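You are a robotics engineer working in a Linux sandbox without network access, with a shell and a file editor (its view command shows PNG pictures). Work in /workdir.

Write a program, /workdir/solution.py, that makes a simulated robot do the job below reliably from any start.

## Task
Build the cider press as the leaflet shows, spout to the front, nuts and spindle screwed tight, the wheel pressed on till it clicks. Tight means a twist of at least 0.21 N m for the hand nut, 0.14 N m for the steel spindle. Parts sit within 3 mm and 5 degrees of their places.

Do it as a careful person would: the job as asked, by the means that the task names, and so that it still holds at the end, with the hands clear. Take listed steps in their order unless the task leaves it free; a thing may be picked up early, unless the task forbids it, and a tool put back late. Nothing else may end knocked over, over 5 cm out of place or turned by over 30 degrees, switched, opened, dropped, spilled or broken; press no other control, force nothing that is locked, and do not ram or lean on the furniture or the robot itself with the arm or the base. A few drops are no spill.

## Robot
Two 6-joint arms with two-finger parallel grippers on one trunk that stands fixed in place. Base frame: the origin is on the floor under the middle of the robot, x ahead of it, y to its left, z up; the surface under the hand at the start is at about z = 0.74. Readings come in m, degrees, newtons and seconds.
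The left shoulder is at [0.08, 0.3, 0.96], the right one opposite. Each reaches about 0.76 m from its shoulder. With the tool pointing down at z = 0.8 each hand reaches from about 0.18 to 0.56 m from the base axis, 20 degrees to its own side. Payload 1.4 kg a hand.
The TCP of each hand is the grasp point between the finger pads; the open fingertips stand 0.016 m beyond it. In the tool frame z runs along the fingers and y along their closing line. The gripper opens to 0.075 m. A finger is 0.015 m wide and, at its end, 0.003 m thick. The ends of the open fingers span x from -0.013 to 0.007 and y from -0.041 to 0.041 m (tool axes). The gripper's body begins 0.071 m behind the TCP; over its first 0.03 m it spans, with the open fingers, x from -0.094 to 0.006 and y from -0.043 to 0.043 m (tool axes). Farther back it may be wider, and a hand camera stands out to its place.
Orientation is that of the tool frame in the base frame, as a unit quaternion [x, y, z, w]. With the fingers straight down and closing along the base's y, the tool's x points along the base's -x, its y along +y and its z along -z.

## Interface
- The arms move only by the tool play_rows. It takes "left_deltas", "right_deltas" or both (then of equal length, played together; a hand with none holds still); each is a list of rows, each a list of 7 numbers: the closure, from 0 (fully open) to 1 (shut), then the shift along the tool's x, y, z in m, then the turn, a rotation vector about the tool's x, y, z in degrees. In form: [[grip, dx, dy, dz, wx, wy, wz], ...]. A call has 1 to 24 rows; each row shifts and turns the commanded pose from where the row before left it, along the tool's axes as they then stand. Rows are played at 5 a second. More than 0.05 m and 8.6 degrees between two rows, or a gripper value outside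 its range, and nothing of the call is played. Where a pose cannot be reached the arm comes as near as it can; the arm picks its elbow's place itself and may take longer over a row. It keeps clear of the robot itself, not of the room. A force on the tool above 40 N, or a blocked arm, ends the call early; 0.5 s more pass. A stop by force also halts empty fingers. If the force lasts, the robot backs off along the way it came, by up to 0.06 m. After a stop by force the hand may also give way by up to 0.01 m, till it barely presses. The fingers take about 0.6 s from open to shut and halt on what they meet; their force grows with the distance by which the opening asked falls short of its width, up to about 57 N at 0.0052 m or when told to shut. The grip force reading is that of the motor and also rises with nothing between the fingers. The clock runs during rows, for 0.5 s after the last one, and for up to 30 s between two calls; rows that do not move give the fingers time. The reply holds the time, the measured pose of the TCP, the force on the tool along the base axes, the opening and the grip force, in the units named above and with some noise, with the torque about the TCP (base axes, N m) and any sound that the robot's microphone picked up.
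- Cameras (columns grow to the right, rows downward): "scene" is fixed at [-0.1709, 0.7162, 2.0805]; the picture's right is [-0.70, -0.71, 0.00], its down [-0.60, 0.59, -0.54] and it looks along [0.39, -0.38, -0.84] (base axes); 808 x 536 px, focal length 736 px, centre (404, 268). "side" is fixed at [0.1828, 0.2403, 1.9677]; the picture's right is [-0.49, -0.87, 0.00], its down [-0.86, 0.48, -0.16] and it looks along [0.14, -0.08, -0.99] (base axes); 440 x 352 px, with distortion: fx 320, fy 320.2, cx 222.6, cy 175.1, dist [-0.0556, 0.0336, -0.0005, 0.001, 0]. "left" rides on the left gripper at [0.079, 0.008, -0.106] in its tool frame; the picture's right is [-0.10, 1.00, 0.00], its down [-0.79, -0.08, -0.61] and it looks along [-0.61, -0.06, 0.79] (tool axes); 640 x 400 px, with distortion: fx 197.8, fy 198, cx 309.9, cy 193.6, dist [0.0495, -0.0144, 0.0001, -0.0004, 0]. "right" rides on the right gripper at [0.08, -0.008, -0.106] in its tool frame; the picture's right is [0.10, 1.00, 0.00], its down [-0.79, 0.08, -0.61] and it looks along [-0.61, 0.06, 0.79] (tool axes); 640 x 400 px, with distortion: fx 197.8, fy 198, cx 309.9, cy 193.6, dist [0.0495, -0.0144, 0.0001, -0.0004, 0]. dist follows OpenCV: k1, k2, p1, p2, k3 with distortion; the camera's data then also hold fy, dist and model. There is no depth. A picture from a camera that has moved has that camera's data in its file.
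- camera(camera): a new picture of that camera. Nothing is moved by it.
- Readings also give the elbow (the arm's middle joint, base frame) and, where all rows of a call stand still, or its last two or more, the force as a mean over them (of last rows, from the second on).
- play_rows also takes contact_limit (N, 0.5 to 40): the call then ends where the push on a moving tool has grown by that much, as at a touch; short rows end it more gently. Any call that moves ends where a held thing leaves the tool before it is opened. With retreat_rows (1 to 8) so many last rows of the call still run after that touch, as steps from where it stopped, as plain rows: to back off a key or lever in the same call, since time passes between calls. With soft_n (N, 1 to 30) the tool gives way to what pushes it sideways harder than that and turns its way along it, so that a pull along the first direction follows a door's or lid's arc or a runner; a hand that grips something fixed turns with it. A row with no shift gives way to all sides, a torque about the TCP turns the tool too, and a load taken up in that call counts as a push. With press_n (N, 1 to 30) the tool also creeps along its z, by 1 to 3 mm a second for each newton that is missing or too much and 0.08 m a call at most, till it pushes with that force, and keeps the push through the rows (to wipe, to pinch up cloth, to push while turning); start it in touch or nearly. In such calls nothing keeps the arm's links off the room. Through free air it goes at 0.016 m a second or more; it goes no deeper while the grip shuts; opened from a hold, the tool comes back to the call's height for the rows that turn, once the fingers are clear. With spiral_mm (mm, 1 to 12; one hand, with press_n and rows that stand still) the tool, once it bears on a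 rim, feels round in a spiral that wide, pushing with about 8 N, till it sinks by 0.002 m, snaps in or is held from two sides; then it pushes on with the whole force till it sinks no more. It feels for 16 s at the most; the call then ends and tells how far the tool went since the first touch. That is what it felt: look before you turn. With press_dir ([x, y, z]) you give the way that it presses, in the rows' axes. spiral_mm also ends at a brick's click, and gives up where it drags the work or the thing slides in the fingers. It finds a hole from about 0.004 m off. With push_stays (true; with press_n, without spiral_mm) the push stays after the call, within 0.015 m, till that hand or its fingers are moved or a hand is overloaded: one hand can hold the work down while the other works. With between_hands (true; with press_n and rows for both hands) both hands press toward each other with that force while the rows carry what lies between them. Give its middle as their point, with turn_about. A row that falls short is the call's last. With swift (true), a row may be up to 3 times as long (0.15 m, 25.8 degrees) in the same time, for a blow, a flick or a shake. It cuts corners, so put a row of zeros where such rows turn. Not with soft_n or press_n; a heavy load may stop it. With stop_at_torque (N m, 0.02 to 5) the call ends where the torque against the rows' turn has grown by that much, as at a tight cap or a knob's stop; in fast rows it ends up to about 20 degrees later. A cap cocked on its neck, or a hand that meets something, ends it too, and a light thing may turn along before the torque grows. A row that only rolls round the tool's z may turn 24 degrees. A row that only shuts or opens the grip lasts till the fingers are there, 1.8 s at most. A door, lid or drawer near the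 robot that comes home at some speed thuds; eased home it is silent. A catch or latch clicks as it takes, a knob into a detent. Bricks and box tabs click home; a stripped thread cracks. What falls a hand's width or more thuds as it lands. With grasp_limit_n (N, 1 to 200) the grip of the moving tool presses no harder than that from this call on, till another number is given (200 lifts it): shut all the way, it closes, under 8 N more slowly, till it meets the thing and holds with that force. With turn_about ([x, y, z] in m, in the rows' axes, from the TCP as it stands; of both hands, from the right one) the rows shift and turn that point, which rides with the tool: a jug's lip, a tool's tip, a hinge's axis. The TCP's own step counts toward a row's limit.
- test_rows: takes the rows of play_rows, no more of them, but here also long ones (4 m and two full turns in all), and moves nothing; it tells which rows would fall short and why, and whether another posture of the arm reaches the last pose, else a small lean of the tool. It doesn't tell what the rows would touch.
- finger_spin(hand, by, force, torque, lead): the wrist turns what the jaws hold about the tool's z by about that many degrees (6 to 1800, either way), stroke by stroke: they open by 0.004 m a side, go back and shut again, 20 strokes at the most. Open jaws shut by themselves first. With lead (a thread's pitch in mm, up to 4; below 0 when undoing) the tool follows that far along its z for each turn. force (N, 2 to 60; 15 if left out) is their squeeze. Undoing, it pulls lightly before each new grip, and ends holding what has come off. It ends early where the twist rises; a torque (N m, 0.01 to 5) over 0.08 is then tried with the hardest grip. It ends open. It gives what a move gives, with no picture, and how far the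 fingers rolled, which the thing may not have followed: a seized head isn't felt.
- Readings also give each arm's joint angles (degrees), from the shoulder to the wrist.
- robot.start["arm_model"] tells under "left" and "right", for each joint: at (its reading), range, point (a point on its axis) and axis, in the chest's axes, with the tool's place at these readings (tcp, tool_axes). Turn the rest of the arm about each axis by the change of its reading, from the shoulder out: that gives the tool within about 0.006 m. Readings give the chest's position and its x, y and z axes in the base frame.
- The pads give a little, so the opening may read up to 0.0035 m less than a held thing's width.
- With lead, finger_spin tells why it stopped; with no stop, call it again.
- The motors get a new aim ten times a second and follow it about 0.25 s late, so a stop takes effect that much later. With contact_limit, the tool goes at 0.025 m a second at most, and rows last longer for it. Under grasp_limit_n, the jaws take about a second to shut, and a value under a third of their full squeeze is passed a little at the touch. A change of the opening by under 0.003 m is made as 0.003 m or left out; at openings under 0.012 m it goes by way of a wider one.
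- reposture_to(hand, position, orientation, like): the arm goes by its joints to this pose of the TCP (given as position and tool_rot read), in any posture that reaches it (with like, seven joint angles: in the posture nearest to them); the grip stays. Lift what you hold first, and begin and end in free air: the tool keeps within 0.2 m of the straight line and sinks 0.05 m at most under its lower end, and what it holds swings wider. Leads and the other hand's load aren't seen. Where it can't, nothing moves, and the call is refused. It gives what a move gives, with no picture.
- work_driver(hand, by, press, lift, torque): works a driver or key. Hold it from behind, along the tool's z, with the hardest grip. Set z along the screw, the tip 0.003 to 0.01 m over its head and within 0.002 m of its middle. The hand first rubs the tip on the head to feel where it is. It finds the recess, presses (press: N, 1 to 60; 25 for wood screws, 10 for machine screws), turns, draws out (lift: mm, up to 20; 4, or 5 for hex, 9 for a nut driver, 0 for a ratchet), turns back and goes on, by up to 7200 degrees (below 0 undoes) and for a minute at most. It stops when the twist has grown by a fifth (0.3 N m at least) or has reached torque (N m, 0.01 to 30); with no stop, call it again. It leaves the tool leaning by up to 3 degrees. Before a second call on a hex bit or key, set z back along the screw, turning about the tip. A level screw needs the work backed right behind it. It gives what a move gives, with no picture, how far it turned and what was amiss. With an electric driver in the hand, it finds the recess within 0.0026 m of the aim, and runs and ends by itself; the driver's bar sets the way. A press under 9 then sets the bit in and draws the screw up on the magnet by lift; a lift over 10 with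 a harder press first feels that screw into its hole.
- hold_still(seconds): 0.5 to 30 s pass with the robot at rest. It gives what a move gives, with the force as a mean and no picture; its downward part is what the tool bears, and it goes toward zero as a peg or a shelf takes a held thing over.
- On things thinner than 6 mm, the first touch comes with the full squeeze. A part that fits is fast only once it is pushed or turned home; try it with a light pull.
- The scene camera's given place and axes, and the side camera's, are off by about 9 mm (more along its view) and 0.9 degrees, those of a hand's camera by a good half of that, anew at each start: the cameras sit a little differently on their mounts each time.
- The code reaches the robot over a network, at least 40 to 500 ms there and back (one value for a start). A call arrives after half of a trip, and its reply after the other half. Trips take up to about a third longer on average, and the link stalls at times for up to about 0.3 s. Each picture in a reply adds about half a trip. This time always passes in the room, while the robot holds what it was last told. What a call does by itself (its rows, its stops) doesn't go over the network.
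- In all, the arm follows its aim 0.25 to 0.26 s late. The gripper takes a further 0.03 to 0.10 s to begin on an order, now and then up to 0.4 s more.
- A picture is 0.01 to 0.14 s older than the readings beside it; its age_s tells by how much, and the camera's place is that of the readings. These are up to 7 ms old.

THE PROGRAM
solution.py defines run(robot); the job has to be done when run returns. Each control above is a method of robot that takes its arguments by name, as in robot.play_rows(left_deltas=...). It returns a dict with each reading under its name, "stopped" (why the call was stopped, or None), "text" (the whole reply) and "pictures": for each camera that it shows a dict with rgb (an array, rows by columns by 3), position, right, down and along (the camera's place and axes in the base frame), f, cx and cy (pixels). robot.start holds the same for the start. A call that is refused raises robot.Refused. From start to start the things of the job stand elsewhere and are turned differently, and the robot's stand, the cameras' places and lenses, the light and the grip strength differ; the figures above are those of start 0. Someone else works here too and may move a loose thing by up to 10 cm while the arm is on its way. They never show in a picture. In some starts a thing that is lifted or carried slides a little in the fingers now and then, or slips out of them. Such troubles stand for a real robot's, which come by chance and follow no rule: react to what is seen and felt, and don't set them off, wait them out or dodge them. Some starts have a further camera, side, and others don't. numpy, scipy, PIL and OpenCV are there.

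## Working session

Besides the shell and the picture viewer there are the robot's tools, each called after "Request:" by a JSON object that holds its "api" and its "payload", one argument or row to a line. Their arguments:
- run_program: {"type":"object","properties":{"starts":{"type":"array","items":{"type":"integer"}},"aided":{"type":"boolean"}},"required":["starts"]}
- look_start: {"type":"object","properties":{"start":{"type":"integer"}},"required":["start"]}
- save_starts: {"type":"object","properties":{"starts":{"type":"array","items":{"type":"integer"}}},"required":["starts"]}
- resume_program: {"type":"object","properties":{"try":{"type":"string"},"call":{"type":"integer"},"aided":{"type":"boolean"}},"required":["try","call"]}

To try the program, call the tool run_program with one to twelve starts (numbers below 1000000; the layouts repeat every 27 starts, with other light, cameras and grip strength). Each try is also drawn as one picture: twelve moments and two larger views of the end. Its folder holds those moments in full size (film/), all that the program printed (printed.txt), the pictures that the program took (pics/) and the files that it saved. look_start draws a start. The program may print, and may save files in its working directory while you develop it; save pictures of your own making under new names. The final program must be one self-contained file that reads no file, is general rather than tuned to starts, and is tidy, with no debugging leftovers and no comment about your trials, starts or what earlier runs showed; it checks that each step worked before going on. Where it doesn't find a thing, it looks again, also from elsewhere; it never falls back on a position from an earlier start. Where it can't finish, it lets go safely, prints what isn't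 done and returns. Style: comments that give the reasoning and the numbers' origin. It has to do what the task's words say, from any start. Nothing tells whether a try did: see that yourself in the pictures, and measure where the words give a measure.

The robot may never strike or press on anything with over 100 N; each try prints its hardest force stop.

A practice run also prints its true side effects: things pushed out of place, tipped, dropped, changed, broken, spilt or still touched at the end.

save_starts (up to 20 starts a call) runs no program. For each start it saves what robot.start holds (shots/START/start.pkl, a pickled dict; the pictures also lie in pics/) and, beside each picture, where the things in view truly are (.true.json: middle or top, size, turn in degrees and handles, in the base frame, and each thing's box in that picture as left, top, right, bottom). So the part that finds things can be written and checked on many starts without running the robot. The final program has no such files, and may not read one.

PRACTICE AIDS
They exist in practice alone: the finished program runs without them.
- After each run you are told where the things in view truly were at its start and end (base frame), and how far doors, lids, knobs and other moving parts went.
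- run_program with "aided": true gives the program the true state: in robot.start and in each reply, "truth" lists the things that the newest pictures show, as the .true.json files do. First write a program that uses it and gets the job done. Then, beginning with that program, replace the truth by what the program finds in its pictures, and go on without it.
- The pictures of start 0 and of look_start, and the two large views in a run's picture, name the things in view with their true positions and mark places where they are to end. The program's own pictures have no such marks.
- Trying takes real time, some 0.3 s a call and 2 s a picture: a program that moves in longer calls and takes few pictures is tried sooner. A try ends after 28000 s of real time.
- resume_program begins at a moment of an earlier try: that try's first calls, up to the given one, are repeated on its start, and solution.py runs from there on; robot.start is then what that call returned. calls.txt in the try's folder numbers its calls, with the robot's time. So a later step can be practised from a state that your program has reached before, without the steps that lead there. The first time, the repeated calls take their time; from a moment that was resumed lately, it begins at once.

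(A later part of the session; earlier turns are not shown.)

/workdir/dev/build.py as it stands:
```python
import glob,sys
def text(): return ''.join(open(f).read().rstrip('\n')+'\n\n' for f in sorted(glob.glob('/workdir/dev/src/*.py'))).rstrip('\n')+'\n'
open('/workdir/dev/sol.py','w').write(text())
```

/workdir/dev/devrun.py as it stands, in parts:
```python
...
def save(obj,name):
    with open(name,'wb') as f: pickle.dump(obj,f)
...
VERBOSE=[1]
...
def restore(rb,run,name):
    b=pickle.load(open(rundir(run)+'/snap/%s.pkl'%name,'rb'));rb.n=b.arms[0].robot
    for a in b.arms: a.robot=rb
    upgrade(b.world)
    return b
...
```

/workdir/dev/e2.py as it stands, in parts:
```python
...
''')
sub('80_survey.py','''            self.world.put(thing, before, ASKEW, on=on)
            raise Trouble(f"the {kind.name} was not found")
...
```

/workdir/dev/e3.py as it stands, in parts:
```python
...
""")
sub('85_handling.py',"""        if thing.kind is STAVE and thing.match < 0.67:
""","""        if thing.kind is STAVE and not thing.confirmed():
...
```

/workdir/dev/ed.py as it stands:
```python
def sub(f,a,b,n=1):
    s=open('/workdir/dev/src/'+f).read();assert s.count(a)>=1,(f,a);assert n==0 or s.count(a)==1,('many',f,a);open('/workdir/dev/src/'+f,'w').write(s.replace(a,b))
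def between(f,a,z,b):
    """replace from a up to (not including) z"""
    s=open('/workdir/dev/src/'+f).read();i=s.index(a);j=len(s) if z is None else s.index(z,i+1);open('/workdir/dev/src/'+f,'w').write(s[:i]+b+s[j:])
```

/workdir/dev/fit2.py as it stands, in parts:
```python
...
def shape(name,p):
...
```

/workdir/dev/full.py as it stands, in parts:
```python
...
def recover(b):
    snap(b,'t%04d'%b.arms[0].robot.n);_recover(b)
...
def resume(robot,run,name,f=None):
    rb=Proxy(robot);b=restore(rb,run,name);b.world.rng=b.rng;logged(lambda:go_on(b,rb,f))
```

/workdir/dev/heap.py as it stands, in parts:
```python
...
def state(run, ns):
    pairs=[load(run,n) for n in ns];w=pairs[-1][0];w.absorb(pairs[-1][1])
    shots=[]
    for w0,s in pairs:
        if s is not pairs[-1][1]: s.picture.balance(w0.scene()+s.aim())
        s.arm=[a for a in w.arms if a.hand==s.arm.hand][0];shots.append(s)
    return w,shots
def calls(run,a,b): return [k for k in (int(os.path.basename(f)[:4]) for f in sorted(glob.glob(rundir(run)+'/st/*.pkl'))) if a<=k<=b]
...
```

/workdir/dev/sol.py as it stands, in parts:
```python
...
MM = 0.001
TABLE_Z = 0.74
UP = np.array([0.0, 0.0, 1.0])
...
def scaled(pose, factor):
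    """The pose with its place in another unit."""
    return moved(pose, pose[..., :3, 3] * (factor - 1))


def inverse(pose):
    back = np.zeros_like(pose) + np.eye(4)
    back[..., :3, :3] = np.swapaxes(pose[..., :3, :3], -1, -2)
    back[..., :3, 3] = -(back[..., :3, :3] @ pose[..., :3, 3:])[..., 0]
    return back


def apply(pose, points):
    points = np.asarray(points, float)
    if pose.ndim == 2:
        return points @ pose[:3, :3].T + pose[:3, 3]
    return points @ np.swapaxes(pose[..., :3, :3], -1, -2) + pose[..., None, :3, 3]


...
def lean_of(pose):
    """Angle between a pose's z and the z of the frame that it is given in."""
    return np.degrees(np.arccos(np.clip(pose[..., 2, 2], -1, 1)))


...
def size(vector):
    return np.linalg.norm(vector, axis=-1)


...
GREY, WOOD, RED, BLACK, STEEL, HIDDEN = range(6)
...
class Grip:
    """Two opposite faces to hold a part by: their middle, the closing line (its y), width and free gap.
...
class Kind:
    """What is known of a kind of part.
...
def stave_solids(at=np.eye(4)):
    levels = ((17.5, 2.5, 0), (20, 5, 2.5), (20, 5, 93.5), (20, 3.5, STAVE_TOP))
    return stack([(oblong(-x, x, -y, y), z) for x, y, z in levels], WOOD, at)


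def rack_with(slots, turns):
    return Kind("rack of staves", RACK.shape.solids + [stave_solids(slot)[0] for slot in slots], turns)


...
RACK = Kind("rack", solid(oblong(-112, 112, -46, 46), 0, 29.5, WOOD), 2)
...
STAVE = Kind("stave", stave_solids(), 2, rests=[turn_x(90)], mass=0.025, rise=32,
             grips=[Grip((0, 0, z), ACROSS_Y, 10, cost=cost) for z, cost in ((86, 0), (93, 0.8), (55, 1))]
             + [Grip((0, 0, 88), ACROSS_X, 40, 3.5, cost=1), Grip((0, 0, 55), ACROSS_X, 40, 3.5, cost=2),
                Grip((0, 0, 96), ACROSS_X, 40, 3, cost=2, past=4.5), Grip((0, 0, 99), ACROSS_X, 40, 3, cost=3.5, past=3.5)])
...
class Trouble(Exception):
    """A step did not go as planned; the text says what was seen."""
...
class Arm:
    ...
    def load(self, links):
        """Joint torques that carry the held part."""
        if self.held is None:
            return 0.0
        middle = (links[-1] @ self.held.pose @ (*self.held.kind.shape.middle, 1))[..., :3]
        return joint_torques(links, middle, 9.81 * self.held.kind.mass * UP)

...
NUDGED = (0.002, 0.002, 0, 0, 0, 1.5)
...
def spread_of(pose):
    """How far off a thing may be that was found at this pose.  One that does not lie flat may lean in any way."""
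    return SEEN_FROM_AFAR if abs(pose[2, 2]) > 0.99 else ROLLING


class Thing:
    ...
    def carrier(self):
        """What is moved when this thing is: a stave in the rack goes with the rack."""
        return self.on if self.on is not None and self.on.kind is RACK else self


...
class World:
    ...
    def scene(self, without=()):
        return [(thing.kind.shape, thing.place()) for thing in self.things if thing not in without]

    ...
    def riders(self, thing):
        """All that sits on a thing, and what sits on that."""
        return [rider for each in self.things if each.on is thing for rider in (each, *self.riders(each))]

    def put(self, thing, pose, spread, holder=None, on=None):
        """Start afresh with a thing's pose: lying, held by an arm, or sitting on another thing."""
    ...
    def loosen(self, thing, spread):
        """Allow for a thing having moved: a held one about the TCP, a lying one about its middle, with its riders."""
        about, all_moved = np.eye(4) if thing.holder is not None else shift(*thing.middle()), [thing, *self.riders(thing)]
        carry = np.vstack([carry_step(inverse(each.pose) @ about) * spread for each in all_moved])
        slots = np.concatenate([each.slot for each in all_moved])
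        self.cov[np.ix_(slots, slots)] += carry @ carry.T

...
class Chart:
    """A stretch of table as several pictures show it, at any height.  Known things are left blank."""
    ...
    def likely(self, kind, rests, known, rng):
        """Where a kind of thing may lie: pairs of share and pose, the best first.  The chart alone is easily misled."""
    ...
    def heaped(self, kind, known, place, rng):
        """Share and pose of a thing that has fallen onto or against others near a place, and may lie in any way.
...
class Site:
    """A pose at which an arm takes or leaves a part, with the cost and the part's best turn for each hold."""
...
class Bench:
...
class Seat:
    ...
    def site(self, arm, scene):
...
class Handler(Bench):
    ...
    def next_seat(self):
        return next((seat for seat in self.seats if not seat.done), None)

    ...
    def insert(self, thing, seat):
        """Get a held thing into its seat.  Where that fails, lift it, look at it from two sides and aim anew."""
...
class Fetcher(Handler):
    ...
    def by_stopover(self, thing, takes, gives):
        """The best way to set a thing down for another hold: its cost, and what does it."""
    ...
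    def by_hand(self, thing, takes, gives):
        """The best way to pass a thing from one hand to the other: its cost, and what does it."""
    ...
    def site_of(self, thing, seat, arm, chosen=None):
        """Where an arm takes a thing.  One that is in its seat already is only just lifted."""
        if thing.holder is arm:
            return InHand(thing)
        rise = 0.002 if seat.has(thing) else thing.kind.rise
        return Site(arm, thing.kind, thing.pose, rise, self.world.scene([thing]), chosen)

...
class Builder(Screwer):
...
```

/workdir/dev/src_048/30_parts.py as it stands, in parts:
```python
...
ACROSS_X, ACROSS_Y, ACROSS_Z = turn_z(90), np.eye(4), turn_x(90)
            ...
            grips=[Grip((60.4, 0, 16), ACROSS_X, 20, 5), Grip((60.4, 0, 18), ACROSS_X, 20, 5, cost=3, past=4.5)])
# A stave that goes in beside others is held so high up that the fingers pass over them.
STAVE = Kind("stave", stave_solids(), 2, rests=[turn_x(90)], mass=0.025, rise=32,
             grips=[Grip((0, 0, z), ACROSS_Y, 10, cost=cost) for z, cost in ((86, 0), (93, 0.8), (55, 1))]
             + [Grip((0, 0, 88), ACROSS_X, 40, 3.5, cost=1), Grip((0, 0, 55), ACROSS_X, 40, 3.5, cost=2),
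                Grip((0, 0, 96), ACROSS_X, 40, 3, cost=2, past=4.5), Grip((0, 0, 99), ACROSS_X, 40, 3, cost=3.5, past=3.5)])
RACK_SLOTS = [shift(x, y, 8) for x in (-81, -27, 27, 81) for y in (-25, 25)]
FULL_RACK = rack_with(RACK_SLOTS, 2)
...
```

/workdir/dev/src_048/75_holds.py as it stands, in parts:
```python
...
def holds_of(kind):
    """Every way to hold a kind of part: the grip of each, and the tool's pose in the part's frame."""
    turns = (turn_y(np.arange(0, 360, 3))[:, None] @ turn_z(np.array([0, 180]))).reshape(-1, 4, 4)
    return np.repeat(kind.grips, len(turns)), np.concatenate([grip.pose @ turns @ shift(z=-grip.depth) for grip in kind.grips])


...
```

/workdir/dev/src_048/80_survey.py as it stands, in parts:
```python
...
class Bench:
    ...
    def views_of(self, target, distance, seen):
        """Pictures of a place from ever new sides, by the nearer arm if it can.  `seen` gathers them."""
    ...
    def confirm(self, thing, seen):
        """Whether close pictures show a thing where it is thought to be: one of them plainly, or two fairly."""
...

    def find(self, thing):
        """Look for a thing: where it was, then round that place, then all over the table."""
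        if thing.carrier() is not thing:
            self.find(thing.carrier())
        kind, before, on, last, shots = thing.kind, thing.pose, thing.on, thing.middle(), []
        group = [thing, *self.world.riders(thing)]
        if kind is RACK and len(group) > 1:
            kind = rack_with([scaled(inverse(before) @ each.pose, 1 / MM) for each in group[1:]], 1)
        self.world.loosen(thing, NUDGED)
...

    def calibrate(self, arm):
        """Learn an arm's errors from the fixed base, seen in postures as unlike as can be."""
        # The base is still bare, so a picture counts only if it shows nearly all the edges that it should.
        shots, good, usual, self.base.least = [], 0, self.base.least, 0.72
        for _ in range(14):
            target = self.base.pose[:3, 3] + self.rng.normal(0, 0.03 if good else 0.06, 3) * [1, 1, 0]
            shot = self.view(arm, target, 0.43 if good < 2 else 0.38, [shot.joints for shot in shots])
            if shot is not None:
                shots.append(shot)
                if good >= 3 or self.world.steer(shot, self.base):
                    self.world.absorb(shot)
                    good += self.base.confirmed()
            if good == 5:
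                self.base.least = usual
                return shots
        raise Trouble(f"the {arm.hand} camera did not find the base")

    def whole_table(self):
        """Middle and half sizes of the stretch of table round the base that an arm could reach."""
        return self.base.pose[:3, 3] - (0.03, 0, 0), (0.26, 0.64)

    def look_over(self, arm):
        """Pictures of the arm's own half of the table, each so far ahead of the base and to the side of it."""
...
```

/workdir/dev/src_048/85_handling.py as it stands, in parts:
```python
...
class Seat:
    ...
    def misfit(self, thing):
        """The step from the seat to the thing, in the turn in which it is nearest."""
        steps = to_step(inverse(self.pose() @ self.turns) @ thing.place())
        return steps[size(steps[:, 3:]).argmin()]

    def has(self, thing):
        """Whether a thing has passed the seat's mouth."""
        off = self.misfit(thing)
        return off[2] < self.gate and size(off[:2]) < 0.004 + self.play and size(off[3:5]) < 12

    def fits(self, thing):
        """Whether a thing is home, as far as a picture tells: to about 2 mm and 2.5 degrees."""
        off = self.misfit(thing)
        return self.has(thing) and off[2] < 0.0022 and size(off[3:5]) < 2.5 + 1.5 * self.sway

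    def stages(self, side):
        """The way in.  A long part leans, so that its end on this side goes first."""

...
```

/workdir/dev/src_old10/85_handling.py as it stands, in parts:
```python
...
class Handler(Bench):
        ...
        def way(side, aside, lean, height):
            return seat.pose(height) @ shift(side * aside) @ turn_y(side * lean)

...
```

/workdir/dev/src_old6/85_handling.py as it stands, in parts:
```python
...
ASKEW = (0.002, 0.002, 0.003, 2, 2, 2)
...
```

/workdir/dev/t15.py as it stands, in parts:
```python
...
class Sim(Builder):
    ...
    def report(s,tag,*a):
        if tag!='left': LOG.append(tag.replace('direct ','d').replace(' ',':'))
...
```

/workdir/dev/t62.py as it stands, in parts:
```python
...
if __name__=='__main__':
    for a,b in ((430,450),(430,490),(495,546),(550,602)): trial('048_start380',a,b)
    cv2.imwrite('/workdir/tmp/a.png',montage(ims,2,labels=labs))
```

View /workdir/tmp/a.png

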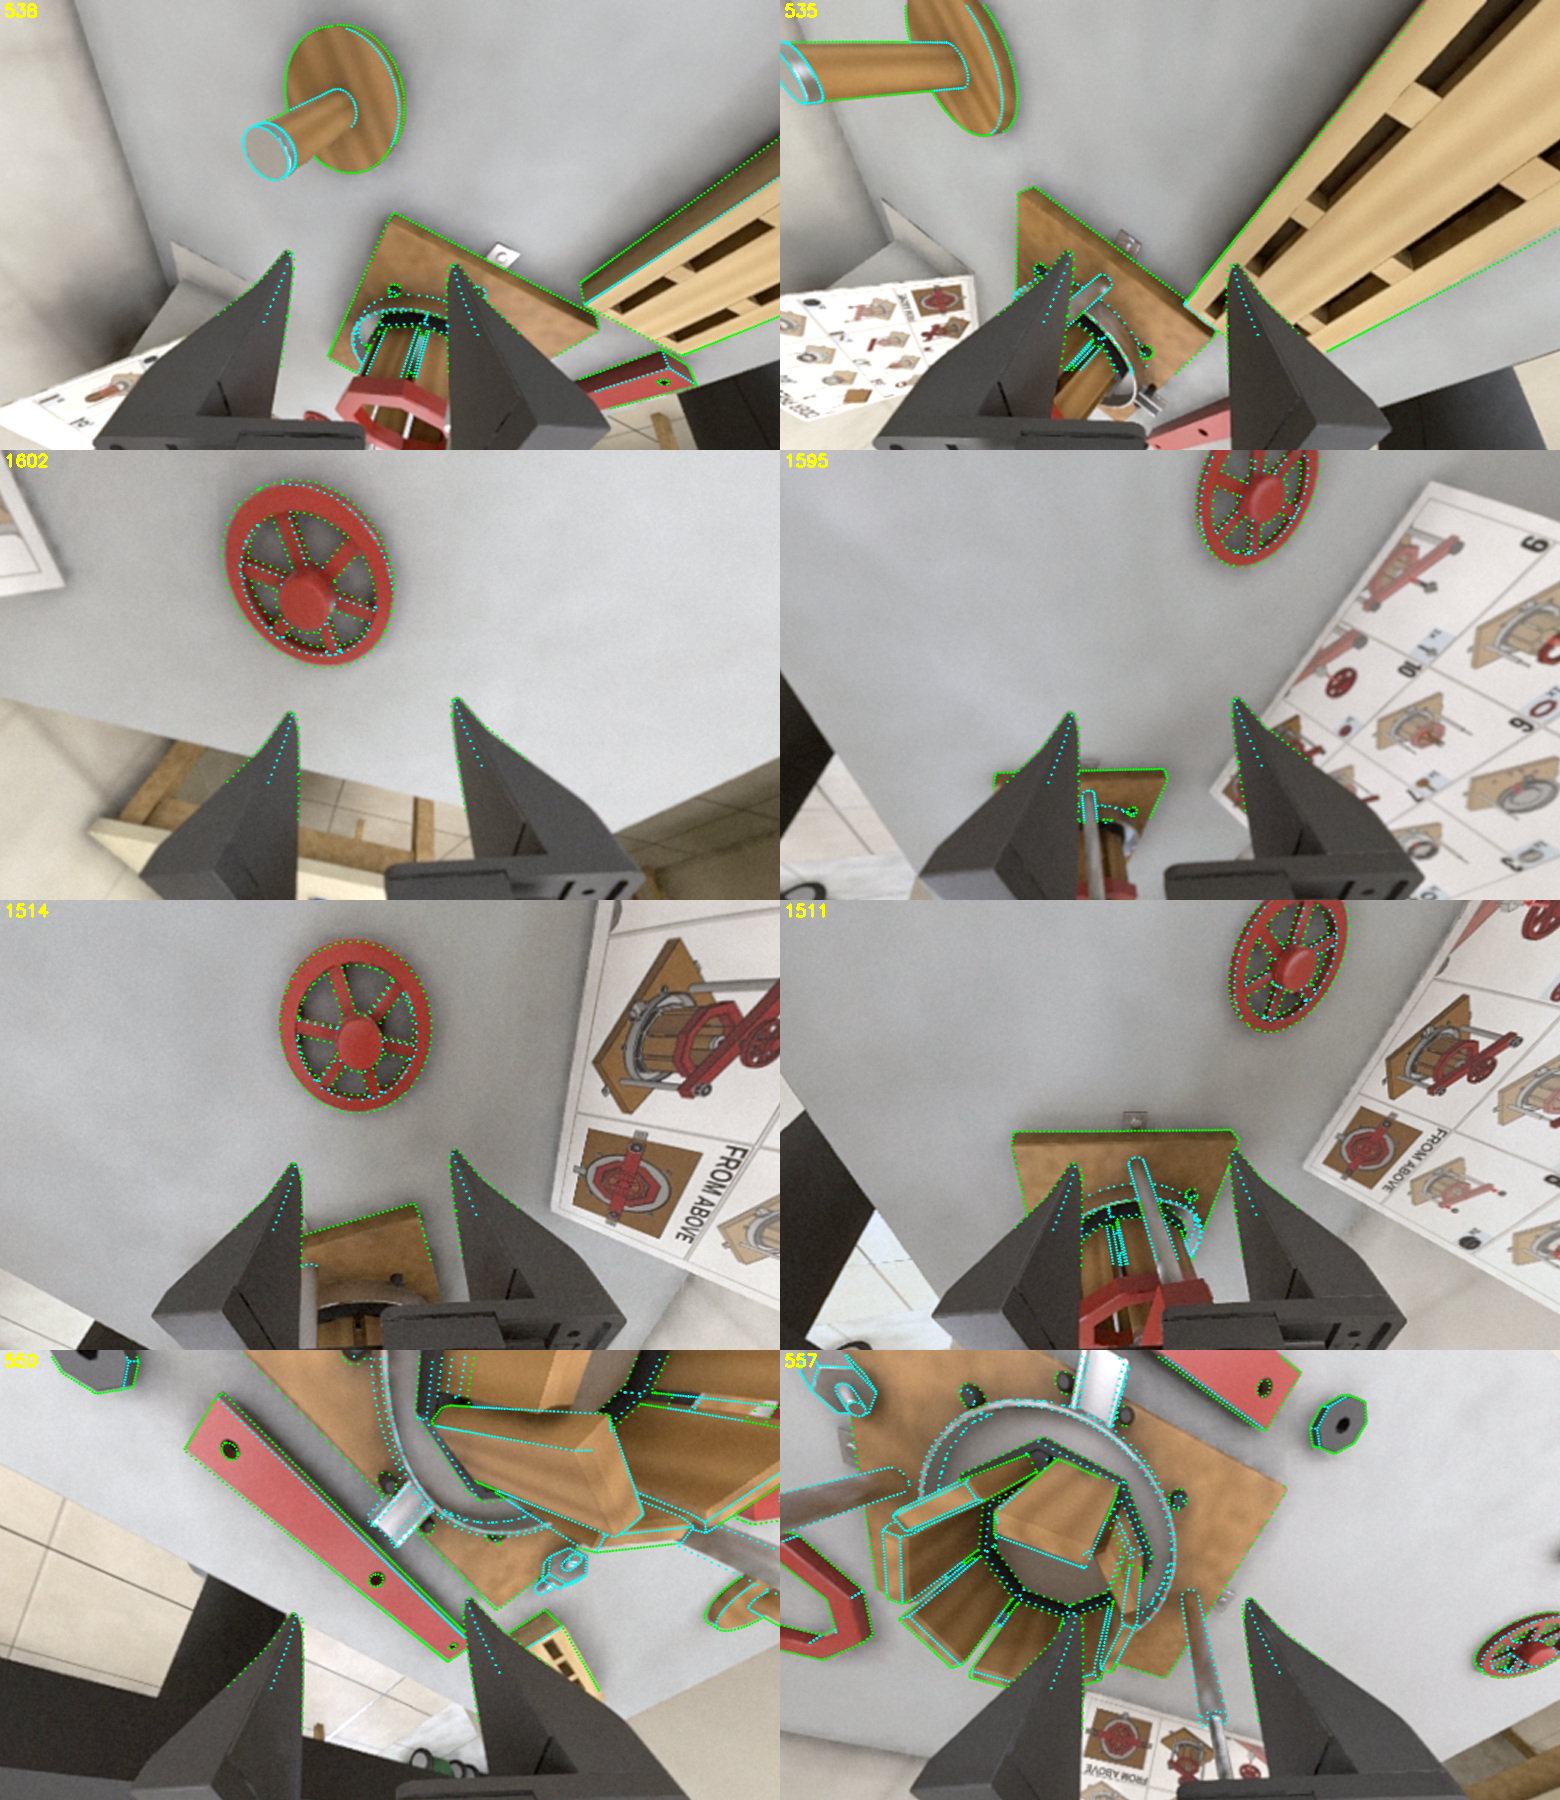

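```bash
cd /workdir/dev; python - <<'E'
from ed import *
between('80_survey.py','''    def find(self, thing):''','''    def calibrate(self, arm):''','''    def guesses(self, thing, kind, chart, known, middle):
        """The two poses, with their spreads, at which pictures best show a thing.  `kind` includes what it carries."""
        found = [(share, pose, spread_of(pose)) for share, pose in chart.likely(kind, kind.rests, known, self.rng)[:2]]
        # From above some things look alike either way up, and one that has not fallen hardly lies another way.
        for fall in kind.falls:
            share, pose = chart.likely(kind, [fall], known, self.rng)[0]
            found.append((share - (0.02 if thing.fallen else 0.15), pose, spread_of(pose)))
        # A pose that is free in all ways fits more easily by chance.  Steel has no colour to be sought by.
        if max(guess[0] for guess in found) < 0.8 and kind.grips and kind.shape.stuff[0] != STEEL:
            share, pose = chart.heaped(kind, known, middle, self.rng)
            found.append(((share - 0.1) * (share > 0.7), pose, ASKEW))
        return [guess for guess in sorted(found, key=lambda guess: -guess[0])[:2] if guess[0] > thing.least]

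    def find(self, thing):
        """Look for a thing: where it was, then round that place, then all over the table."""
        if thing.carrier() is not thing:
            self.find(thing.carrier())
        kind, before, on, last, shots = thing.kind, thing.pose, thing.on, thing.middle(), []
        group = [thing, *self.world.riders(thing)]
        if kind is RACK and len(group) > 1:
            kind = rack_with([scaled(inverse(before) @ each.pose, 1 / MM) for each in group[1:]], 1)
        self.world.loosen(thing, NUDGED)
        found = not thing.fallen and self.confirm(thing, shots)
        for middle, half in ((last, (0.14, 0.14)), (last, (0.2, 0.2)), self.whole_table()):
            if found:
                break
            self.world.put(thing, before, ASKEW, on=on)
            if middle is last:
                list(itertools.islice(self.views_of(last * [1, 1, 0] + TABLE_Z * UP, 0.2 + half[0], shots), 2))
            else:
                shots += [shot for arm in self.arms for shot in self.look_over(arm)]
            if not shots:
                continue
            known = self.world.scene(group)
            for share, pose, spread in self.guesses(thing, kind, Chart(shots, known, middle, half), known, middle):
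                if not found:
                    self.world.put(thing, pose, spread)
                    found = self.confirm(thing, shots)
                    thing.seated &= not found
                self.report("find %s %.2f %s tilt %.0f %s %s" % (kind.name, share, apply(pose, kind.shape.middle).round(3), lean_of(pose), spread is ASKEW, found), thing, None, self.arms[0])
        for each in group:
            each.misses = 0
        if not found:
            self.world.put(thing, before, ASKEW, on=on)
            thing.lost |= thing.seated
            raise Trouble(f"the {kind.name} was not found")
        thing.lost = thing.fallen = False

''')
sub('80_survey.py','"""The two poses, with their spreads, at which pictures best show a thing.  `kind` includes what it carries."""','"""Share, pose and spread of the two best guesses at where a thing lies.  `kind` includes what it carries."""')
sub('85_handling.py','''        """Whether a thing is home, as far as a picture tells: to about 2 mm and 2.5 degrees."""
        off = self.misfit(thing)
        return self.has(thing) and off[2] < 0.0022 and size(off[3:5]) < 2.5 + 1.5 * self.sway''','''        """Whether a thing is home, as far as a picture tells: to about 2 mm and 2.5 degrees.

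        A stave is loose in its slot, so one that looks a little high again and again shows only a blurred picture's error.
        """
        off, doubt = self.misfit(thing), 0.0008 * min(self.failures, 2) * (self.kind is STAVE)
        return self.has(thing) and off[2] < 0.0022 + doubt and size(off[3:5]) < 2.5 + 1.5 * self.sway''')
E
python build.py; cat full.py; cat embed.py; cat final.py
```

```text
"""Dev harness round the whole job: snapshots after every seat, truth beside the estimates."""
from devrun import *
NAMES={'pan':'juice pan','ring':'slotted ring','stave':'oak stave','hoop':'top hoop','ram':'wooden ram','beam':'cross beam','nut':'hand nut','spindle':'steel spindle'}
def near_truth(b,thing):
    rb=b.arms[0].robot;T=[t for t in (rb.last or {}).get('truth',[]) if t['name']==NAMES.get(thing.kind.name)]
    if not T: return None
    t=min(T,key=lambda t:size(np.array(t['centre'])-thing.middle()));return np.round(np.array(t['centre'])*1e3).astype(int).tolist(),t.get('yaw')
_fit=Builder.fit
def fit(b,seat):
    rb=b.arms[0].robot;k=b.seats.index(seat);print('-- fit',k,seat.kind.name,'call',rb.n,'t',rb.t,flush=True)
    _fit(b,seat)
    print('++ done',k,seat.kind.name,'fails',seat.failures,'at',mm(to_step(inverse(b.base.pose)@seat.thing.pose)),'truth',near_truth(b,seat.thing));snap(b,'s%02d'%k)
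Builder.fit=fit
_recover=Builder.recover
def recover(b):
    snap(b,'t%04d'%b.arms[0].robot.n);_recover(b)
Builder.recover=recover
_take=Handler.take
def take(b,thing,site,hold):
    grips,holds=holds_of(thing.kind);print('    take',thing.kind.name,site.arm.hand,'grip',hold//240,'tilt %.0f'%lean_of(thing.place()@holds[hold]@turn_x(180)),'at',thing.middle().round(3),near_truth(b,thing));_take(b,thing,site,hold)
Handler.take=take
EARLY=(PAN,RING,STAVE,HOOP,RAM);LIMIT=[8500,9999];T0=time.time()
_next=Builder.next_seat
def next_seat(b):
    seat=_next(b)
    if seat and sys._getframe(1).f_code.co_name=='build':
        if time.time()-T0>LIMIT[0]: raise RuntimeError('dev time limit')
        if time.time()-T0>LIMIT[1] and seat.kind in EARLY and not any(a.held for a in b.arms) and sys._getframe(1).f_locals.get('troubled'): raise RuntimeError('dev skip')
    return seat
Builder.next_seat=next_seat
def go_on(b,rb,f=None):
    t=time.time()
    try:
        if f: f(b)
        if not b.seats:
            b.survey();b.seats=b.plan()
            print('survey',' '.join('%s%s'%(x.kind.name,'?'*bool(x.lost))+str((x.middle()[:2]*1e3).round().astype(int)) for x in b.world.things if x.kind is not STAVE));snap(b,'survey')
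        try: b.build();print('BUILT')
        except Exception:
            raise
            traceback.print_exc(file=sys.stdout);print('SKIP to the beam from',b.seats.index(_next(b)),[(k,s.failures) for k,s in enumerate(b.seats) if s.failures])
            b.leave();b.seats=[s for s in b.seats if s.done or s.kind not in EARLY]
            for x in b.world.things:
                if x.kind in EARLY: x.lost=False;x.misses=-999
            Builder.look_for_strays=lambda b:[b.find(x) for x in b.world.things if x.lost and x.holder is None and x.kind not in EARLY]
            b.build();print('LATE BUILT')
    except Exception: traceback.print_exc(file=sys.stdout)
    try: b.leave()
    except Exception: traceback.print_exc(file=sys.stdout)
    print('RESULT done',sum(s.done for s in getattr(b,'seats',[])),'failures',[(k,s.kind.name,s.failures) for k,s in enumerate(getattr(b,'seats',[])) if s.failures],'time %.0f wait %.0f robot %.0f calls %d'%(time.time()-t,rb.wait,rb.t,rb.n))
def logged(do):
    """all prints go to log.txt; only troubles and the result are printed"""
    import resource
    with open('log.txt','w',buffering=1) as f,contextlib.redirect_stdout(f): do()
    L=open('log.txt').read().splitlines();out=[]
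    for l in L:
        if l.startswith(('While','!!','RESULT','BUILT','Given','LATE','SKIP')) or 'Error' in l:
            l=l.replace('While fitting the ','').replace('stopped None','').replace('play_rows ','')[:110]
            if not out or out[-1]!=l: out.append(l)
    print(' | '.join(out[:5]+['...']+out[-3:] if len(out)>9 else out),'rss',resource.getrusage(0).ru_maxrss//1024)
def whole(robot):
    rb=Proxy(robot);logged(lambda:go_on(Builder(rb),rb))
def resume(robot,run,name,f=None):
    rb=Proxy(robot);b=restore(rb,run,name);b.world.rng=b.rng;logged(lambda:go_on(b,rb,f))
"""solution.py = the dev harness in one file"""
out="import sys,types\n"
for m in ('sol','devrun','full'):
    out+="m=sys.modules[%r]=types.ModuleType(%r);exec(compile(%r,%r,'exec'),m.__dict__)\n"%(m,m,open(m+'.py').read(),'/workdir/dev/%s.py'%m)
open('../solution.py','w').write(out+"def run(robot): sys.modules['full'].whole(robot)\n")
"""dev/sol.py without the report lines -> /workdir/solution.py; lists unused names"""
import ast,re,collections,sys
src=''.join(l for l in open('/workdir/dev/sol.py') if 'self.report(' not in l)
tree=ast.parse(src);use=collections.Counter()
for n in ast.walk(tree):
    if isinstance(n,ast.Name) and isinstance(n.ctx,ast.Load): use[n.id]+=1
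    if isinstance(n,ast.Attribute) and isinstance(n.ctx,ast.Load): use[n.attr]+=1
for n in ast.walk(tree):
    if isinstance(n,(ast.FunctionDef,ast.ClassDef)) and not use[n.name] and not n.name.startswith('__'): print('unused def',n.name,n.lineno)
    if isinstance(n,ast.Attribute) and isinstance(n.ctx,ast.Store) and not use[n.attr]: print('unused attr',n.attr,n.lineno)
    if isinstance(n,ast.Name) and isinstance(n.ctx,ast.Store) and not use[n.id] and n.id!='_': print('unused name',n.id,n.lineno)
    if isinstance(n,ast.FunctionDef):
        loads={m.id for m in ast.walk(n) if isinstance(m,ast.Name) and isinstance(m.ctx,ast.Load)}
        for m in ast.walk(n):
            if isinstance(m,ast.Name) and isinstance(m.ctx,ast.Store) and m.id not in loads and m.id!='_': print('unused local',n.name,m.id,m.lineno)
            if isinstance(m,ast.arg) and m.arg not in loads and m.arg not in('self','_'): print('unused arg',n.name,m.arg,m.lineno)
    if isinstance(n,(ast.Import,ast.ImportFrom)):
        for a in n.names:
            if not use[a.asname or a.name]: print('unused import',a.name)
print('longest',max(map(len,src.splitlines())),'lines',src.count('\n'),'over 130:',[i+1 for i,l in enumerate(src.splitlines()) if len(l)>130])
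print([l.strip()[:100] for l in src.splitlines() if re.search(r'truth|open\(|pickle|trial|debug|print\(|\bruns?\b|start \d',l)])
open(sys.argv[1] if sys.argv[1:] else '/workdir/solution.py','w').write(src)
```

```bash
cd /workdir/dev; cat > t64.py <<'E'
from heap import *
VERBOSE[0]=0
run='048_start380'
w,shots=state(run,calls(run,430,490));th=[t for t in w.things if t.lost][0]
c=Chart(shots,w.scene([th]),th.middle(),(.1,.1));sh,q=c.heaped(STAVE,w.scene([th]),th.middle(),np.random.default_rng(0))
class D: pass
b=restore(D(),run,'t0488');th=[t for t in b.world.things if t.lost][0];b.world.put(th,q,ASKEW);seat=b.next_seat()
Bench.report=lambda b,tag,*a:print(tag)
sites=[b.site_of(th,seat,a) for a in b.arms]
for s in sites:
    grips,holds=holds_of(STAVE);print(s.arm.hand,np.isfinite(s.cost).sum(),s.cost.min(),[(k,round(s.cost[grips==g].min(),1)) for k,g in enumerate(STAVE.grips)])
gives=[seat.site(a,b.world.scene([th])) for a in b.arms]
for s,g in zip(sites,gives): print((s.cost+g.cost).min(),g.cost.min())
takes=[s for s in sites if np.isfinite(s.cost.min())];gives=[g for g in gives if np.isfinite(g.cost.min())]
print(b.by_hand(th,takes,gives)[0],b.by_stopover(th,takes,gives)[0])
E
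python t64.py; cat src/75_holds.py
```

```text
left 0 inf [(0, np.float64(inf)), (1, np.float64(inf)), (2, np.float64(inf)), (3, np.float64(inf)), (4, np.float64(inf)), (5, np.float64(inf)), (6, np.float64(inf))]
right 0 inf [(0, np.float64(inf)), (1, np.float64(inf)), (2, np.float64(inf)), (3, np.float64(inf)), (4, np.float64(inf)), (5, np.float64(inf)), (6, np.float64(inf))]
inf 0.5288718788726814
inf 0.938260904238394
# --------------------------------------------------------------------------------------
# Choosing how to hold a part.  Upright the tool reaches only 0.49 m, so it has to lean, and it
# can lean only about the closing line.  A hold must suit both ends of the part's way.
# --------------------------------------------------------------------------------------

# A hand comes in along its fingers from this far.
STANDOFF = 0.04
# A part is carried to this far above where it meets its seat.
ABOVE = 0.012
# Above this cost a way is cramped enough to be worth setting the part down for another hold.
AWKWARD = 7.0


@functools.cache
def holds_of(kind):
    """Every way to hold a kind of part: the grip of each, and the tool's pose in the part's frame."""
    turns = (turn_y(np.arange(0, 360, 3))[:, None] @ turn_z(np.array([0, 180]))).reshape(-1, 4, 4)
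    return np.repeat(kind.grips, len(turns)), np.concatenate([grip.pose @ turns @ shift(z=-grip.depth) for grip in kind.grips])


def lean_cost(tools):
    """The more a tool leans, the longer is the lever of a downward push on its soft wrist."""
    return 0.3 * (lean_of(tools @ turn_x(180)) / 45) ** 2


def effort(arm, kind, tools, grips, pose, rise, scene, enough=0.15):
    """Cost of each tool pose at a part that has this pose: coming in, backing off, shutting, and lifting by `rise`."""
    cost = lean_cost(tools) + [grip.cost / 2 for grip in grips]
    hardest, least = np.zeros(len(tools)), np.full(len(tools), np.inf)
    for back, up, shut in ((0, 0, False), (0, 0, True), (STANDOFF, 0, False), (0, rise, True),
                           (STANDOFF / 2, 0, False), (0, rise / 2, True)):
        left = np.flatnonzero(np.isfinite(hardest) & (least > enough))
        if not len(left):
            break
        joints = arm.joints_to(moved(tools[left] @ shift(z=-back), up * UP))
        # Beyond a droop of about 0.06 m, friction no longer helps enough to keep the robot from taking itself for blocked.
        burden = droop(arm.hand, joints, kind.mass * shut, apply(pose, kind.shape.middle)) / 0.055
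        hardest[left] = np.maximum(hardest[left], strain(joints) + burden ** 6)
        for grip in set(grips[left]):
            own = np.isfinite(hardest[left]) & (grips[left] == grip)
            if own.any():
                room = clearance(arm, joints[own], grip.width if shut else grip.opening,
                                 scene + [(kind.shape, pose)] * (not shut))
                least[left[own]] = np.minimum(least[left[own]], room)
    cramped = 2 * np.maximum(1.6 - least, 0) ** 2 + 12 * np.maximum(0.6 - least, 0)
    return np.where(least > enough, cost + hardest + cramped, np.inf)


class Site:
    """A pose at which an arm takes or leaves a part, with the cost and the part's best turn for each hold."""

    def __init__(self, arm, kind, pose, rise, scene, chosen=None, turns=None):
        grips, holds = holds_of(kind)
        self.arm, self.pose, self.rise = arm, pose, rise
        tools = (pose @ (kind.alike if turns is None else turns))[:, None] @ holds
        # The calibration shifts the joints by a few degrees at most, so the plain model can sort out the rest.
        plain = joints_for(arm.hand, tools)
        worth = ((plain > LOW - 2) & (plain < HIGH + 2)).all(-1) & (plain[..., 2] > STRAIGHT + 0.1)
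        turn, hold = np.nonzero(worth if chosen is None else worth & chosen)
        self.costs = np.full(worth.shape, np.inf)
        self.costs[turn, hold] = effort(arm, kind, tools[turn, hold], grips[hold], pose, rise, scene)
        self.cost, self.turn = self.costs.min(0), self.costs.argmin(0)


class InHand:
    """Stands in for the site at which to take a part that is held already."""

    def __init__(self, thing):
        self.arm, kind = thing.holder, thing.kind
        steps = to_step((thing.pose @ kind.alike[:, None] @ holds_of(kind)[1]).reshape(-1, 4, 4))
        off = (size(steps[:, :3]) + 0.002 * size(steps[:, 3:])).reshape(kind.turns, -1).min(0)
        self.cost = np.where(off == off.min(), 0, np.inf)Traceback (most recent call last):
  File "/workdir/dev/t64.py", line 15, in <module>
    print(b.by_hand(th,takes,gives)[0],b.by_stopover(th,takes,gives)[0])
                                       ~~~~~~~~~~~~~^^^^^^^^^^^^^^^^
  File "/workdir/dev/sol.py", line 2391, in by_stopover
    for stop in self.stopovers(thing, takes, gives):
                ~~~~~~~~~~~~~~^^^^^^^^^^^^^^^^^^^^^
  File "/workdir/dev/sol.py", line 2381, in stopovers
    far = sum(np.min([np.abs(size((spots - shoulder(site.arm.hand)[:3, 3])[:, :2]) - 0.36) for site in sites], 0) ** 2
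              for sites in (takes, gives))
  File "/workdir/dev/sol.py", line 2381, in <genexpr>
    far = sum(np.min([np.abs(size((spots - shoulder(site.arm.hand)[:3, 3])[:, :2]) - 0.36) for site in sites], 0) ** 2
              ~~~~~~^^^^^^^^^^^^^^^^^^^^^^^^^^^^^^^^^^^^^^^^^^^^^^^^^^^^^^^^^^^^^^^^^^^^^^^^^^^^^^^^^^^^^^^^^^^^^
    return _wrapreduction(a, np.minimum, 'min', axis, None, out,
                          keepdims=keepdims, initial=initial, where=where)
    return ufunc.reduce(obj, axis, dtype, out, **passkwargs)
           ~~~~~~~~~~~~^^^^^^^^^^^^^^^^^^^^^^^^^^^^^^^^^^^^^
ValueError: zero-size array to reduction operation minimum which has no identity
```

```bash
cd /workdir/dev; cat > t65.py <<'E'
from heap import *
VERBOSE[0]=0
run='048_start380'
if not os.path.exists('../tmp/q380.npy'):
    w,shots=state(run,calls(run,430,490));th=[t for t in w.things if t.lost][0]
    c=Chart(shots,w.scene([th]),th.middle(),(.1,.1));sh,q=c.heaped(STAVE,w.scene([th]),th.middle(),np.random.default_rng(0));np.save('../tmp/q380.npy',q)
q=np.load('../tmp/q380.npy');print(q.round(2))
class D: pass
b=restore(D(),run,'t0488');th=[t for t in b.world.things if t.lost][0];b.world.put(th,q,ASKEW);seat=b.next_seat()
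G=[(x,z,gap,past) for x in (0,14) for z in (6,14,50,86,94) for gap,past in ((7,7.5),(4,4))]
K=Kind('s',stave_solids(),2,mass=.025,rise=32,grips=[Grip((x,0,z),ACROSS_Y,10,gap,past=past) for x,z,gap,past in G])
for a in b.arms:
    s=Site(a,K,q,K.rise,b.world.scene([th]));grips,holds=holds_of(K)
    print(a.hand,[(G[k],round(float(s.cost[grips==g].min()),1)) for k,g in enumerate(K.grips) if np.isfinite(s.cost[grips==g].min())])
E
python t65.py; sed -n '/^def clearance/,/^def /p' src/70_routes.py
```

```text
[[-0.02 -0.02  1.    0.52]
 [ 0.37  0.93  0.03  0.19]
 [-0.93  0.37 -0.02  0.78]
 [ 0.    0.    0.    1.  ]]
left [((14, 6, 7, 7.5), 8.1), ((14, 6, 4, 4), 2.1), ((14, 14, 4, 4), 3.8)]
right [((14, 6, 7, 7.5), 8.8), ((14, 6, 4, 4), 2.7), ((14, 14, 4, 4), 4.2)]
def clearance(arm, joints, opening, scene, extra=0.0, carried=None):
    """For each posture the least free room, as a share of the room wanted there; under 0 is a collision.

    The room wanted grows from 1.5 mm at the fingertips, which the camera watches, to 9 mm at the rest of
    the arm, and is at least `extra`.  `carried` is a shape with its pose in the tool's axes.
    """
    fingers = finger_points(round(opening / MM))
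    cloud = np.zeros((0, 3)) if carried is None else apply(carried[1], carried[0].cloud)
    radii = np.r_[BALLS[:, 4] * MM, fingers[:, 3], np.zeros(len(cloud))]
    wanted = np.r_[np.full(len(BALLS), 9 * MM), 1.5 * MM + 1.2 * fingers[:, 3], np.full(len(cloud), 2 * MM)]
    on_hand = np.r_[BALLS[:, 0] == 6, np.ones(len(radii) - len(BALLS), bool)]
    shares = []
    for chunk in np.array_split(np.arange(len(joints)), 1 + len(joints) // 120):
        links = arm.links(joints[chunk])
        points = np.concatenate([balls_at(links), apply(links[-1], np.vstack([fingers[:, :3], cloud]))], 1)
        room = np.maximum(wanted, np.broadcast_to(extra, len(joints))[chunk, None])
        gaps = np.where(on_hand, np.minimum(points[..., 2] - arm.floor, points[..., 0] - STAND_FRONT), 1)
        for upper in np.flatnonzero(BALLS[:, 0] == 1):
            gaps = np.minimum(gaps, np.where(on_hand, size(points - points[:, [upper]]) - radii[upper], 1))
        flat, within = points.reshape(-1, 3), (radii + 2.5 * room).ravel()
        for shape, pose in scene:
            close = np.flatnonzero(((flat - apply(pose, shape.middle)) ** 2).sum(1) < (shape.radius + within) ** 2)
            if len(close):
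                found = shape.distances(apply(inverse(pose), flat[close]), within[close])
                gaps.ravel()[close] = np.minimum(gaps.ravel()[close], found)
        shares.append(np.minimum((gaps - radii) / room, 2.5).min(1))
    return np.concatenate(shares)


def leaning(place, heading, tilt, roll=0.0):
```

```bash
cd /workdir/dev; python - <<'E'
from ed import *
sub('30_parts.py','''# A stave that goes in beside others is held so high up that the fingers pass over them.
''','''# A stave that goes in beside others is held so high up that the fingers pass over them.  One that has fallen
# among other things may offer no more than a corner.
''')
sub('30_parts.py','''Grip((0, 0, 99), ACROSS_X, 40, 3, cost=3.5, past=3.5)])''','''Grip((0, 0, 99), ACROSS_X, 40, 3, cost=3.5, past=3.5)]
             + [Grip((14, 0, z), ACROSS_Y, 10, 4, cost=8, past=4, in_passing=True) for z in (6, 94)])''')
E
python build.py; sed -i 's/^w,shots=state.*$//; s/^c=Chart.*$/q=np.load("..\/tmp\/q380.npy")/' t64.py; time python t64.py
```

```text
left 5 6.104114665012385 [(0, np.float64(inf)), (1, np.float64(inf)), (2, np.float64(inf)), (3, np.float64(inf)), (4, np.float64(inf)), (5, np.float64(inf)), (6, np.float64(inf)), (7, np.float64(6.1)), (8, np.float64(inf))]
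right 5 6.728180959630084 [(0, np.float64(inf)), (1, np.float64(inf)), (2, np.float64(inf)), (3, np.float64(inf)), (4, np.float64(inf)), (5, np.float64(inf)), (6, np.float64(inf)), (7, np.float64(6.7)), (8, np.float64(inf))]
inf 0.5288718788726814
inf 0.938260904238394
10.913137247982235 inf
real	0m2.169s
user	0m2.525s
sys	0m0.040s
```

```bash
cd /workdir; grep -H "find stave.*True" runs/0*/log.txt | cut -c1-120 | head -30; cat > solution.py <<'E'
import sys
sys.path.insert(0,'/workdir/dev')
from full import *
import full
_f=Builder.fit
def fit(b,seat):
    if seat.kind is HOOP: raise RuntimeError('dev stop')
    _f(b,seat)
Builder.fit=fit
def run(robot): resume(robot,'048_start380','t0422',lambda b:b.recover())
E
sed -n 418,424p runs/048_start380/calls.txt
```

```text
runs/036_start133/log.txt:    find stave 0.64 [ 0.41 -0.2   0.75] tilt 89 True 487  F [-0.4  0.  -0.7] w24.2 m92/57  
runs/036_start133/log.txt:    find stave 0.48 [ 0.41 -0.2   0.75] tilt 86 True 487  F [-0.4  0.  -0.7] w24.2 m92/57  
runs/036_start133/log.txt:    find stave 0.73 [ 0.48 -0.2   0.75] tilt 88 True 528  F [ 0.1 -0.  -0.5] w24.2 m78/106  
runs/036_start133/log.txt:    find stave 0.71 [ 0.48 -0.2   0.75] tilt 90 True 528  F [ 0.1 -0.  -0.5] w24.2 m78/106  
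runs/037_start177/log.txt:    find stave 0.91 [ 0.52 -0.39  0.74] tilt 89 True 680  F [0.  0.1 0. ] w23.8 m95/153  
418 884.3 s play_rows
419 885.4 s reposture_to
420 890.6 s play_rows
421 894.8 s play_rows
422 895.9 s reposture_to
423 897.8 s hold_still
424 899.6 s hold_still
```

Request:
{"api": "resume_program", "payload": {
  "try": "048_start380",
  "call": 422
}}

```text
start 380: the program ran to its end; ended at 1082 s after 79 calls; force stops 0; side effects: none; picture: runs/049_start380/film.png
truly, at the start (base frame, m): juice pan middle [0.492, 0.421, 0.752], turned 180.0 degrees; slotted ring middle [0.694, 0.365, 0.75], turned -13.0 degrees; oak stave middle [0.4, -0.107, 0.798], turned -92.0 degrees; oak stave middle [0.398, -0.161, 0.798], turned -92.0 degrees; oak stave middle [0.396, -0.215, 0.798], turned -92.0 degrees; oak stave middle [0.394, -0.269, 0.798], turned -92.0 degrees; oak stave middle [0.45, -0.109, 0.798], turned -92.0 degrees; oak stave middle [0.448, -0.163, 0.798], turned -92.0 degrees; oak stave middle [0.446, -0.217, 0.798], turned -92.0 degrees; oak stave middle [0.444, -0.271, 0.798], turned -92.0 degrees; top hoop middle [0.658, -0.183, 0.749], turned 154.0 degrees; wooden ram middle [0.558, -0.377, 0.798], turned -176.0 degrees; cross beam middle [0.424, 0.081, 0.751], turned -87.0 degrees; hand nut middle [0.448, 0.58, 0.749], turned -69.0 degrees; hand nut middle [0.402, 0.27, 0.749], turned -82.0 degrees; steel spindle middle [0.392, -0.368, 0.751], turned -164.0 degrees
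truly, at the end (base frame, m): juice pan middle [0.58, 0.099, 0.774], turned -90.0 degrees; slotted ring middle [0.597, 0.098, 0.776], turned -45.0 degrees; oak stave middle [0.64, 0.141, 0.82], turned -45.0 degrees; oak stave middle [0.597, 0.159, 0.82], turned 0.0 degrees; oak stave middle [0.64, 0.056, 0.82], turned -135.0 degrees; oak stave middle [0.537, 0.098, 0.82], turned -90.0 degrees; oak stave middle [0.555, 0.056, 0.82], turned -45.0 degrees; oak stave middle [0.657, 0.098, 0.82], turned -90.0 degrees; oak stave middle [0.593, 0.201, 0.782], turned -88.0 degrees; oak stave middle [0.555, 0.141, 0.82], turned -135.0 degrees; top hoop middle [0.658, -0.183, 0.749], turned 154.0 degrees; wooden ram middle [0.558, -0.377, 0.798], turned -176.0 degrees; cross beam middle [0.424, 0.081, 0.751], turned -87.0 degrees; hand nut middle [0.448, 0.58, 0.749], turned -69.0 degrees; hand nut middle [0.402, 0.27, 0.749], turned -82.0 degrees; steel spindle middle [0.392, -0.368, 0.751], turned -164.0 degrees
stave: the stave is out of reach. | RESULT done 9 failures [(1, 'ring', 1), (8, 'stave', 1), (9, 'stave', 12)] time 149 wait 130 robot 1082 calls  rss 287
```

```bash
cd /workdir; cut -c1-170 runs/049_start380/log.txt | head -90
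```

```text
== snap t0422 call 422 t 0
  #434 l cam 1.3mm 0.16° (0.2s) bas98/99
  #438 l cam 1.0mm 0.44° (0.2s) bas98/93 sta17/45
  #441 l cam 1.8mm 0.34° (0.2s) bas97/148 sta42/63
  #444 l cam 0.9mm 0.15° (0.2s) bas97/187 sta39/46
  #448 l cam 0.8mm 0.12° (0.2s) bas100/69
  #451 l cam 0.8mm 0.16° (0.2s) bas96/161
    find stave 0.72 [0.57 0.19 0.78] tilt 94 True True 451  F [-0.5 -0.4  0.4] w75.1 m87/77  
-- fit 8 stave call 451 t 966.3
    direct stave 2.4 451  F [-0.5 -0.4  0.4] w75.1   
    take stave right grip 0 tilt 45 at [ 0.42 -0.28  0.8 ] None
  #457 r cam 0.4mm 0.26° (0.2s) bas96/119
  #459 r cam 0.5mm 0.09° (0.2s) bas99/122
  #462 r cam 0.9mm 0.16° (0.2s) bas92/122
  #470 r cam 1.9mm 0.22° (0.2s) bas100/67 sta*80/44
  #475 r cam 1.3mm 0.21° (0.2s) bas100/61 sta*80/41
  #477 r cam 0.2mm 0.10° (0.2s) bas100/61 sta*77/46
    hover 477 [2.6 3.2 20.9 | 1.8 -2.2 -0.0] F [-0.7 -0.1 -0.1] w9.0 m77/46  
    down 478 [1.3 2.0 15.5 | 1.5 -1.8 -0.0] F [-0.9 -1.1 -0.2] w9.0 m77/46  
    down 479 [0.5 -0.6 12.1 | 1.7 -1.6 -0.1] F [1.5 1.1 0.4] w9.0 m77/46  
    down 480 [-0.5 2.0 8.7 | 0.1 -0.1 0.3] F [ 0.5  0.2 -0.5] w9.0 m77/46  
  #481 r cam 2.0mm 0.25° (0.2s) bas96/77 sta*80/40
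    look 481 [0.8 -0.4 8.4 | 0.0 -0.1 -0.1] F [ 0.5  0.2 -0.5] w9.0 m80/40  
  #484 r cam 1.0mm 0.12° (0.2s) bas100/73
    left 484 [0.4 -1.0 1.0 | -0.9 0.1 -0.4] F [-1.4 -1.  -1. ] w24.1 m97/45  
++ done 8 stave fails 1 at [-40.2 40.4 29.5 | -0.7 -1.0 -134.7] truth None
== snap s08 call 484 t 1038.8
-- fit 9 stave call 484 t 1038.8
    direct stave inf 484  F [-0.5  0.1 -0.8] w75.1   
While fitting the stave: the stave is out of reach.
== snap t0484 call 484 t 1038.8
-- fit 9 stave call 489 t 1051.0
    direct stave inf 489  F [-0.1 -0.3 -0.4] w75.1   
While fitting the stave: the stave is out of reach.
== snap t0489 call 489 t 1051.0
-- fit 9 stave call 494 t 1062.3
    direct stave inf 494  F [-0.1 -0.4 -0.3] w75.1   
While fitting the stave: the stave is out of reach.
== snap t0494 call 494 t 1062.3
-- fit 9 stave call 499 t 1074.3
    direct stave inf 499  F [-0.3 -0.3 -0.1] w75.1   
While fitting the stave: the stave is out of reach.
Traceback (most recent call last):
  File "/workdir/dev/full.py", line 38, in go_on
    try: b.build();print('BUILT')
         ~~~~~~~^^
  File "/workdir/dev/sol.py", line 2840, in build
    self.fit(seat := self.next_seat())
    ~~~~~~~~^^^^^^^^^^^^^^^^^^^^^^^^^^
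  File "solution.py", line 8, in fit
    _f(b,seat)
    ~~^^^^^^^^
  File "/workdir/dev/full.py", line 11, in fit
    _fit(b,seat)
    ~~~~^^^^^^^^
  File "/workdir/dev/sol.py", line 2783, in fit
    thing = self.fetch(begun[:1] or loose, seat)
  File "/workdir/dev/sol.py", line 2591, in fetch
    do()
    ~~^^
  File "/workdir/dev/sol.py", line 2489, in draw_near
    raise NoWay(f"the {thing.kind.name} is out of reach")
sol.NoWay: the stave is out of reach
RESULT done 9 failures [(1, 'ring', 1), (8, 'stave', 1), (9, 'stave', 12)] time 149 wait 130 robot 1082 calls 501
```

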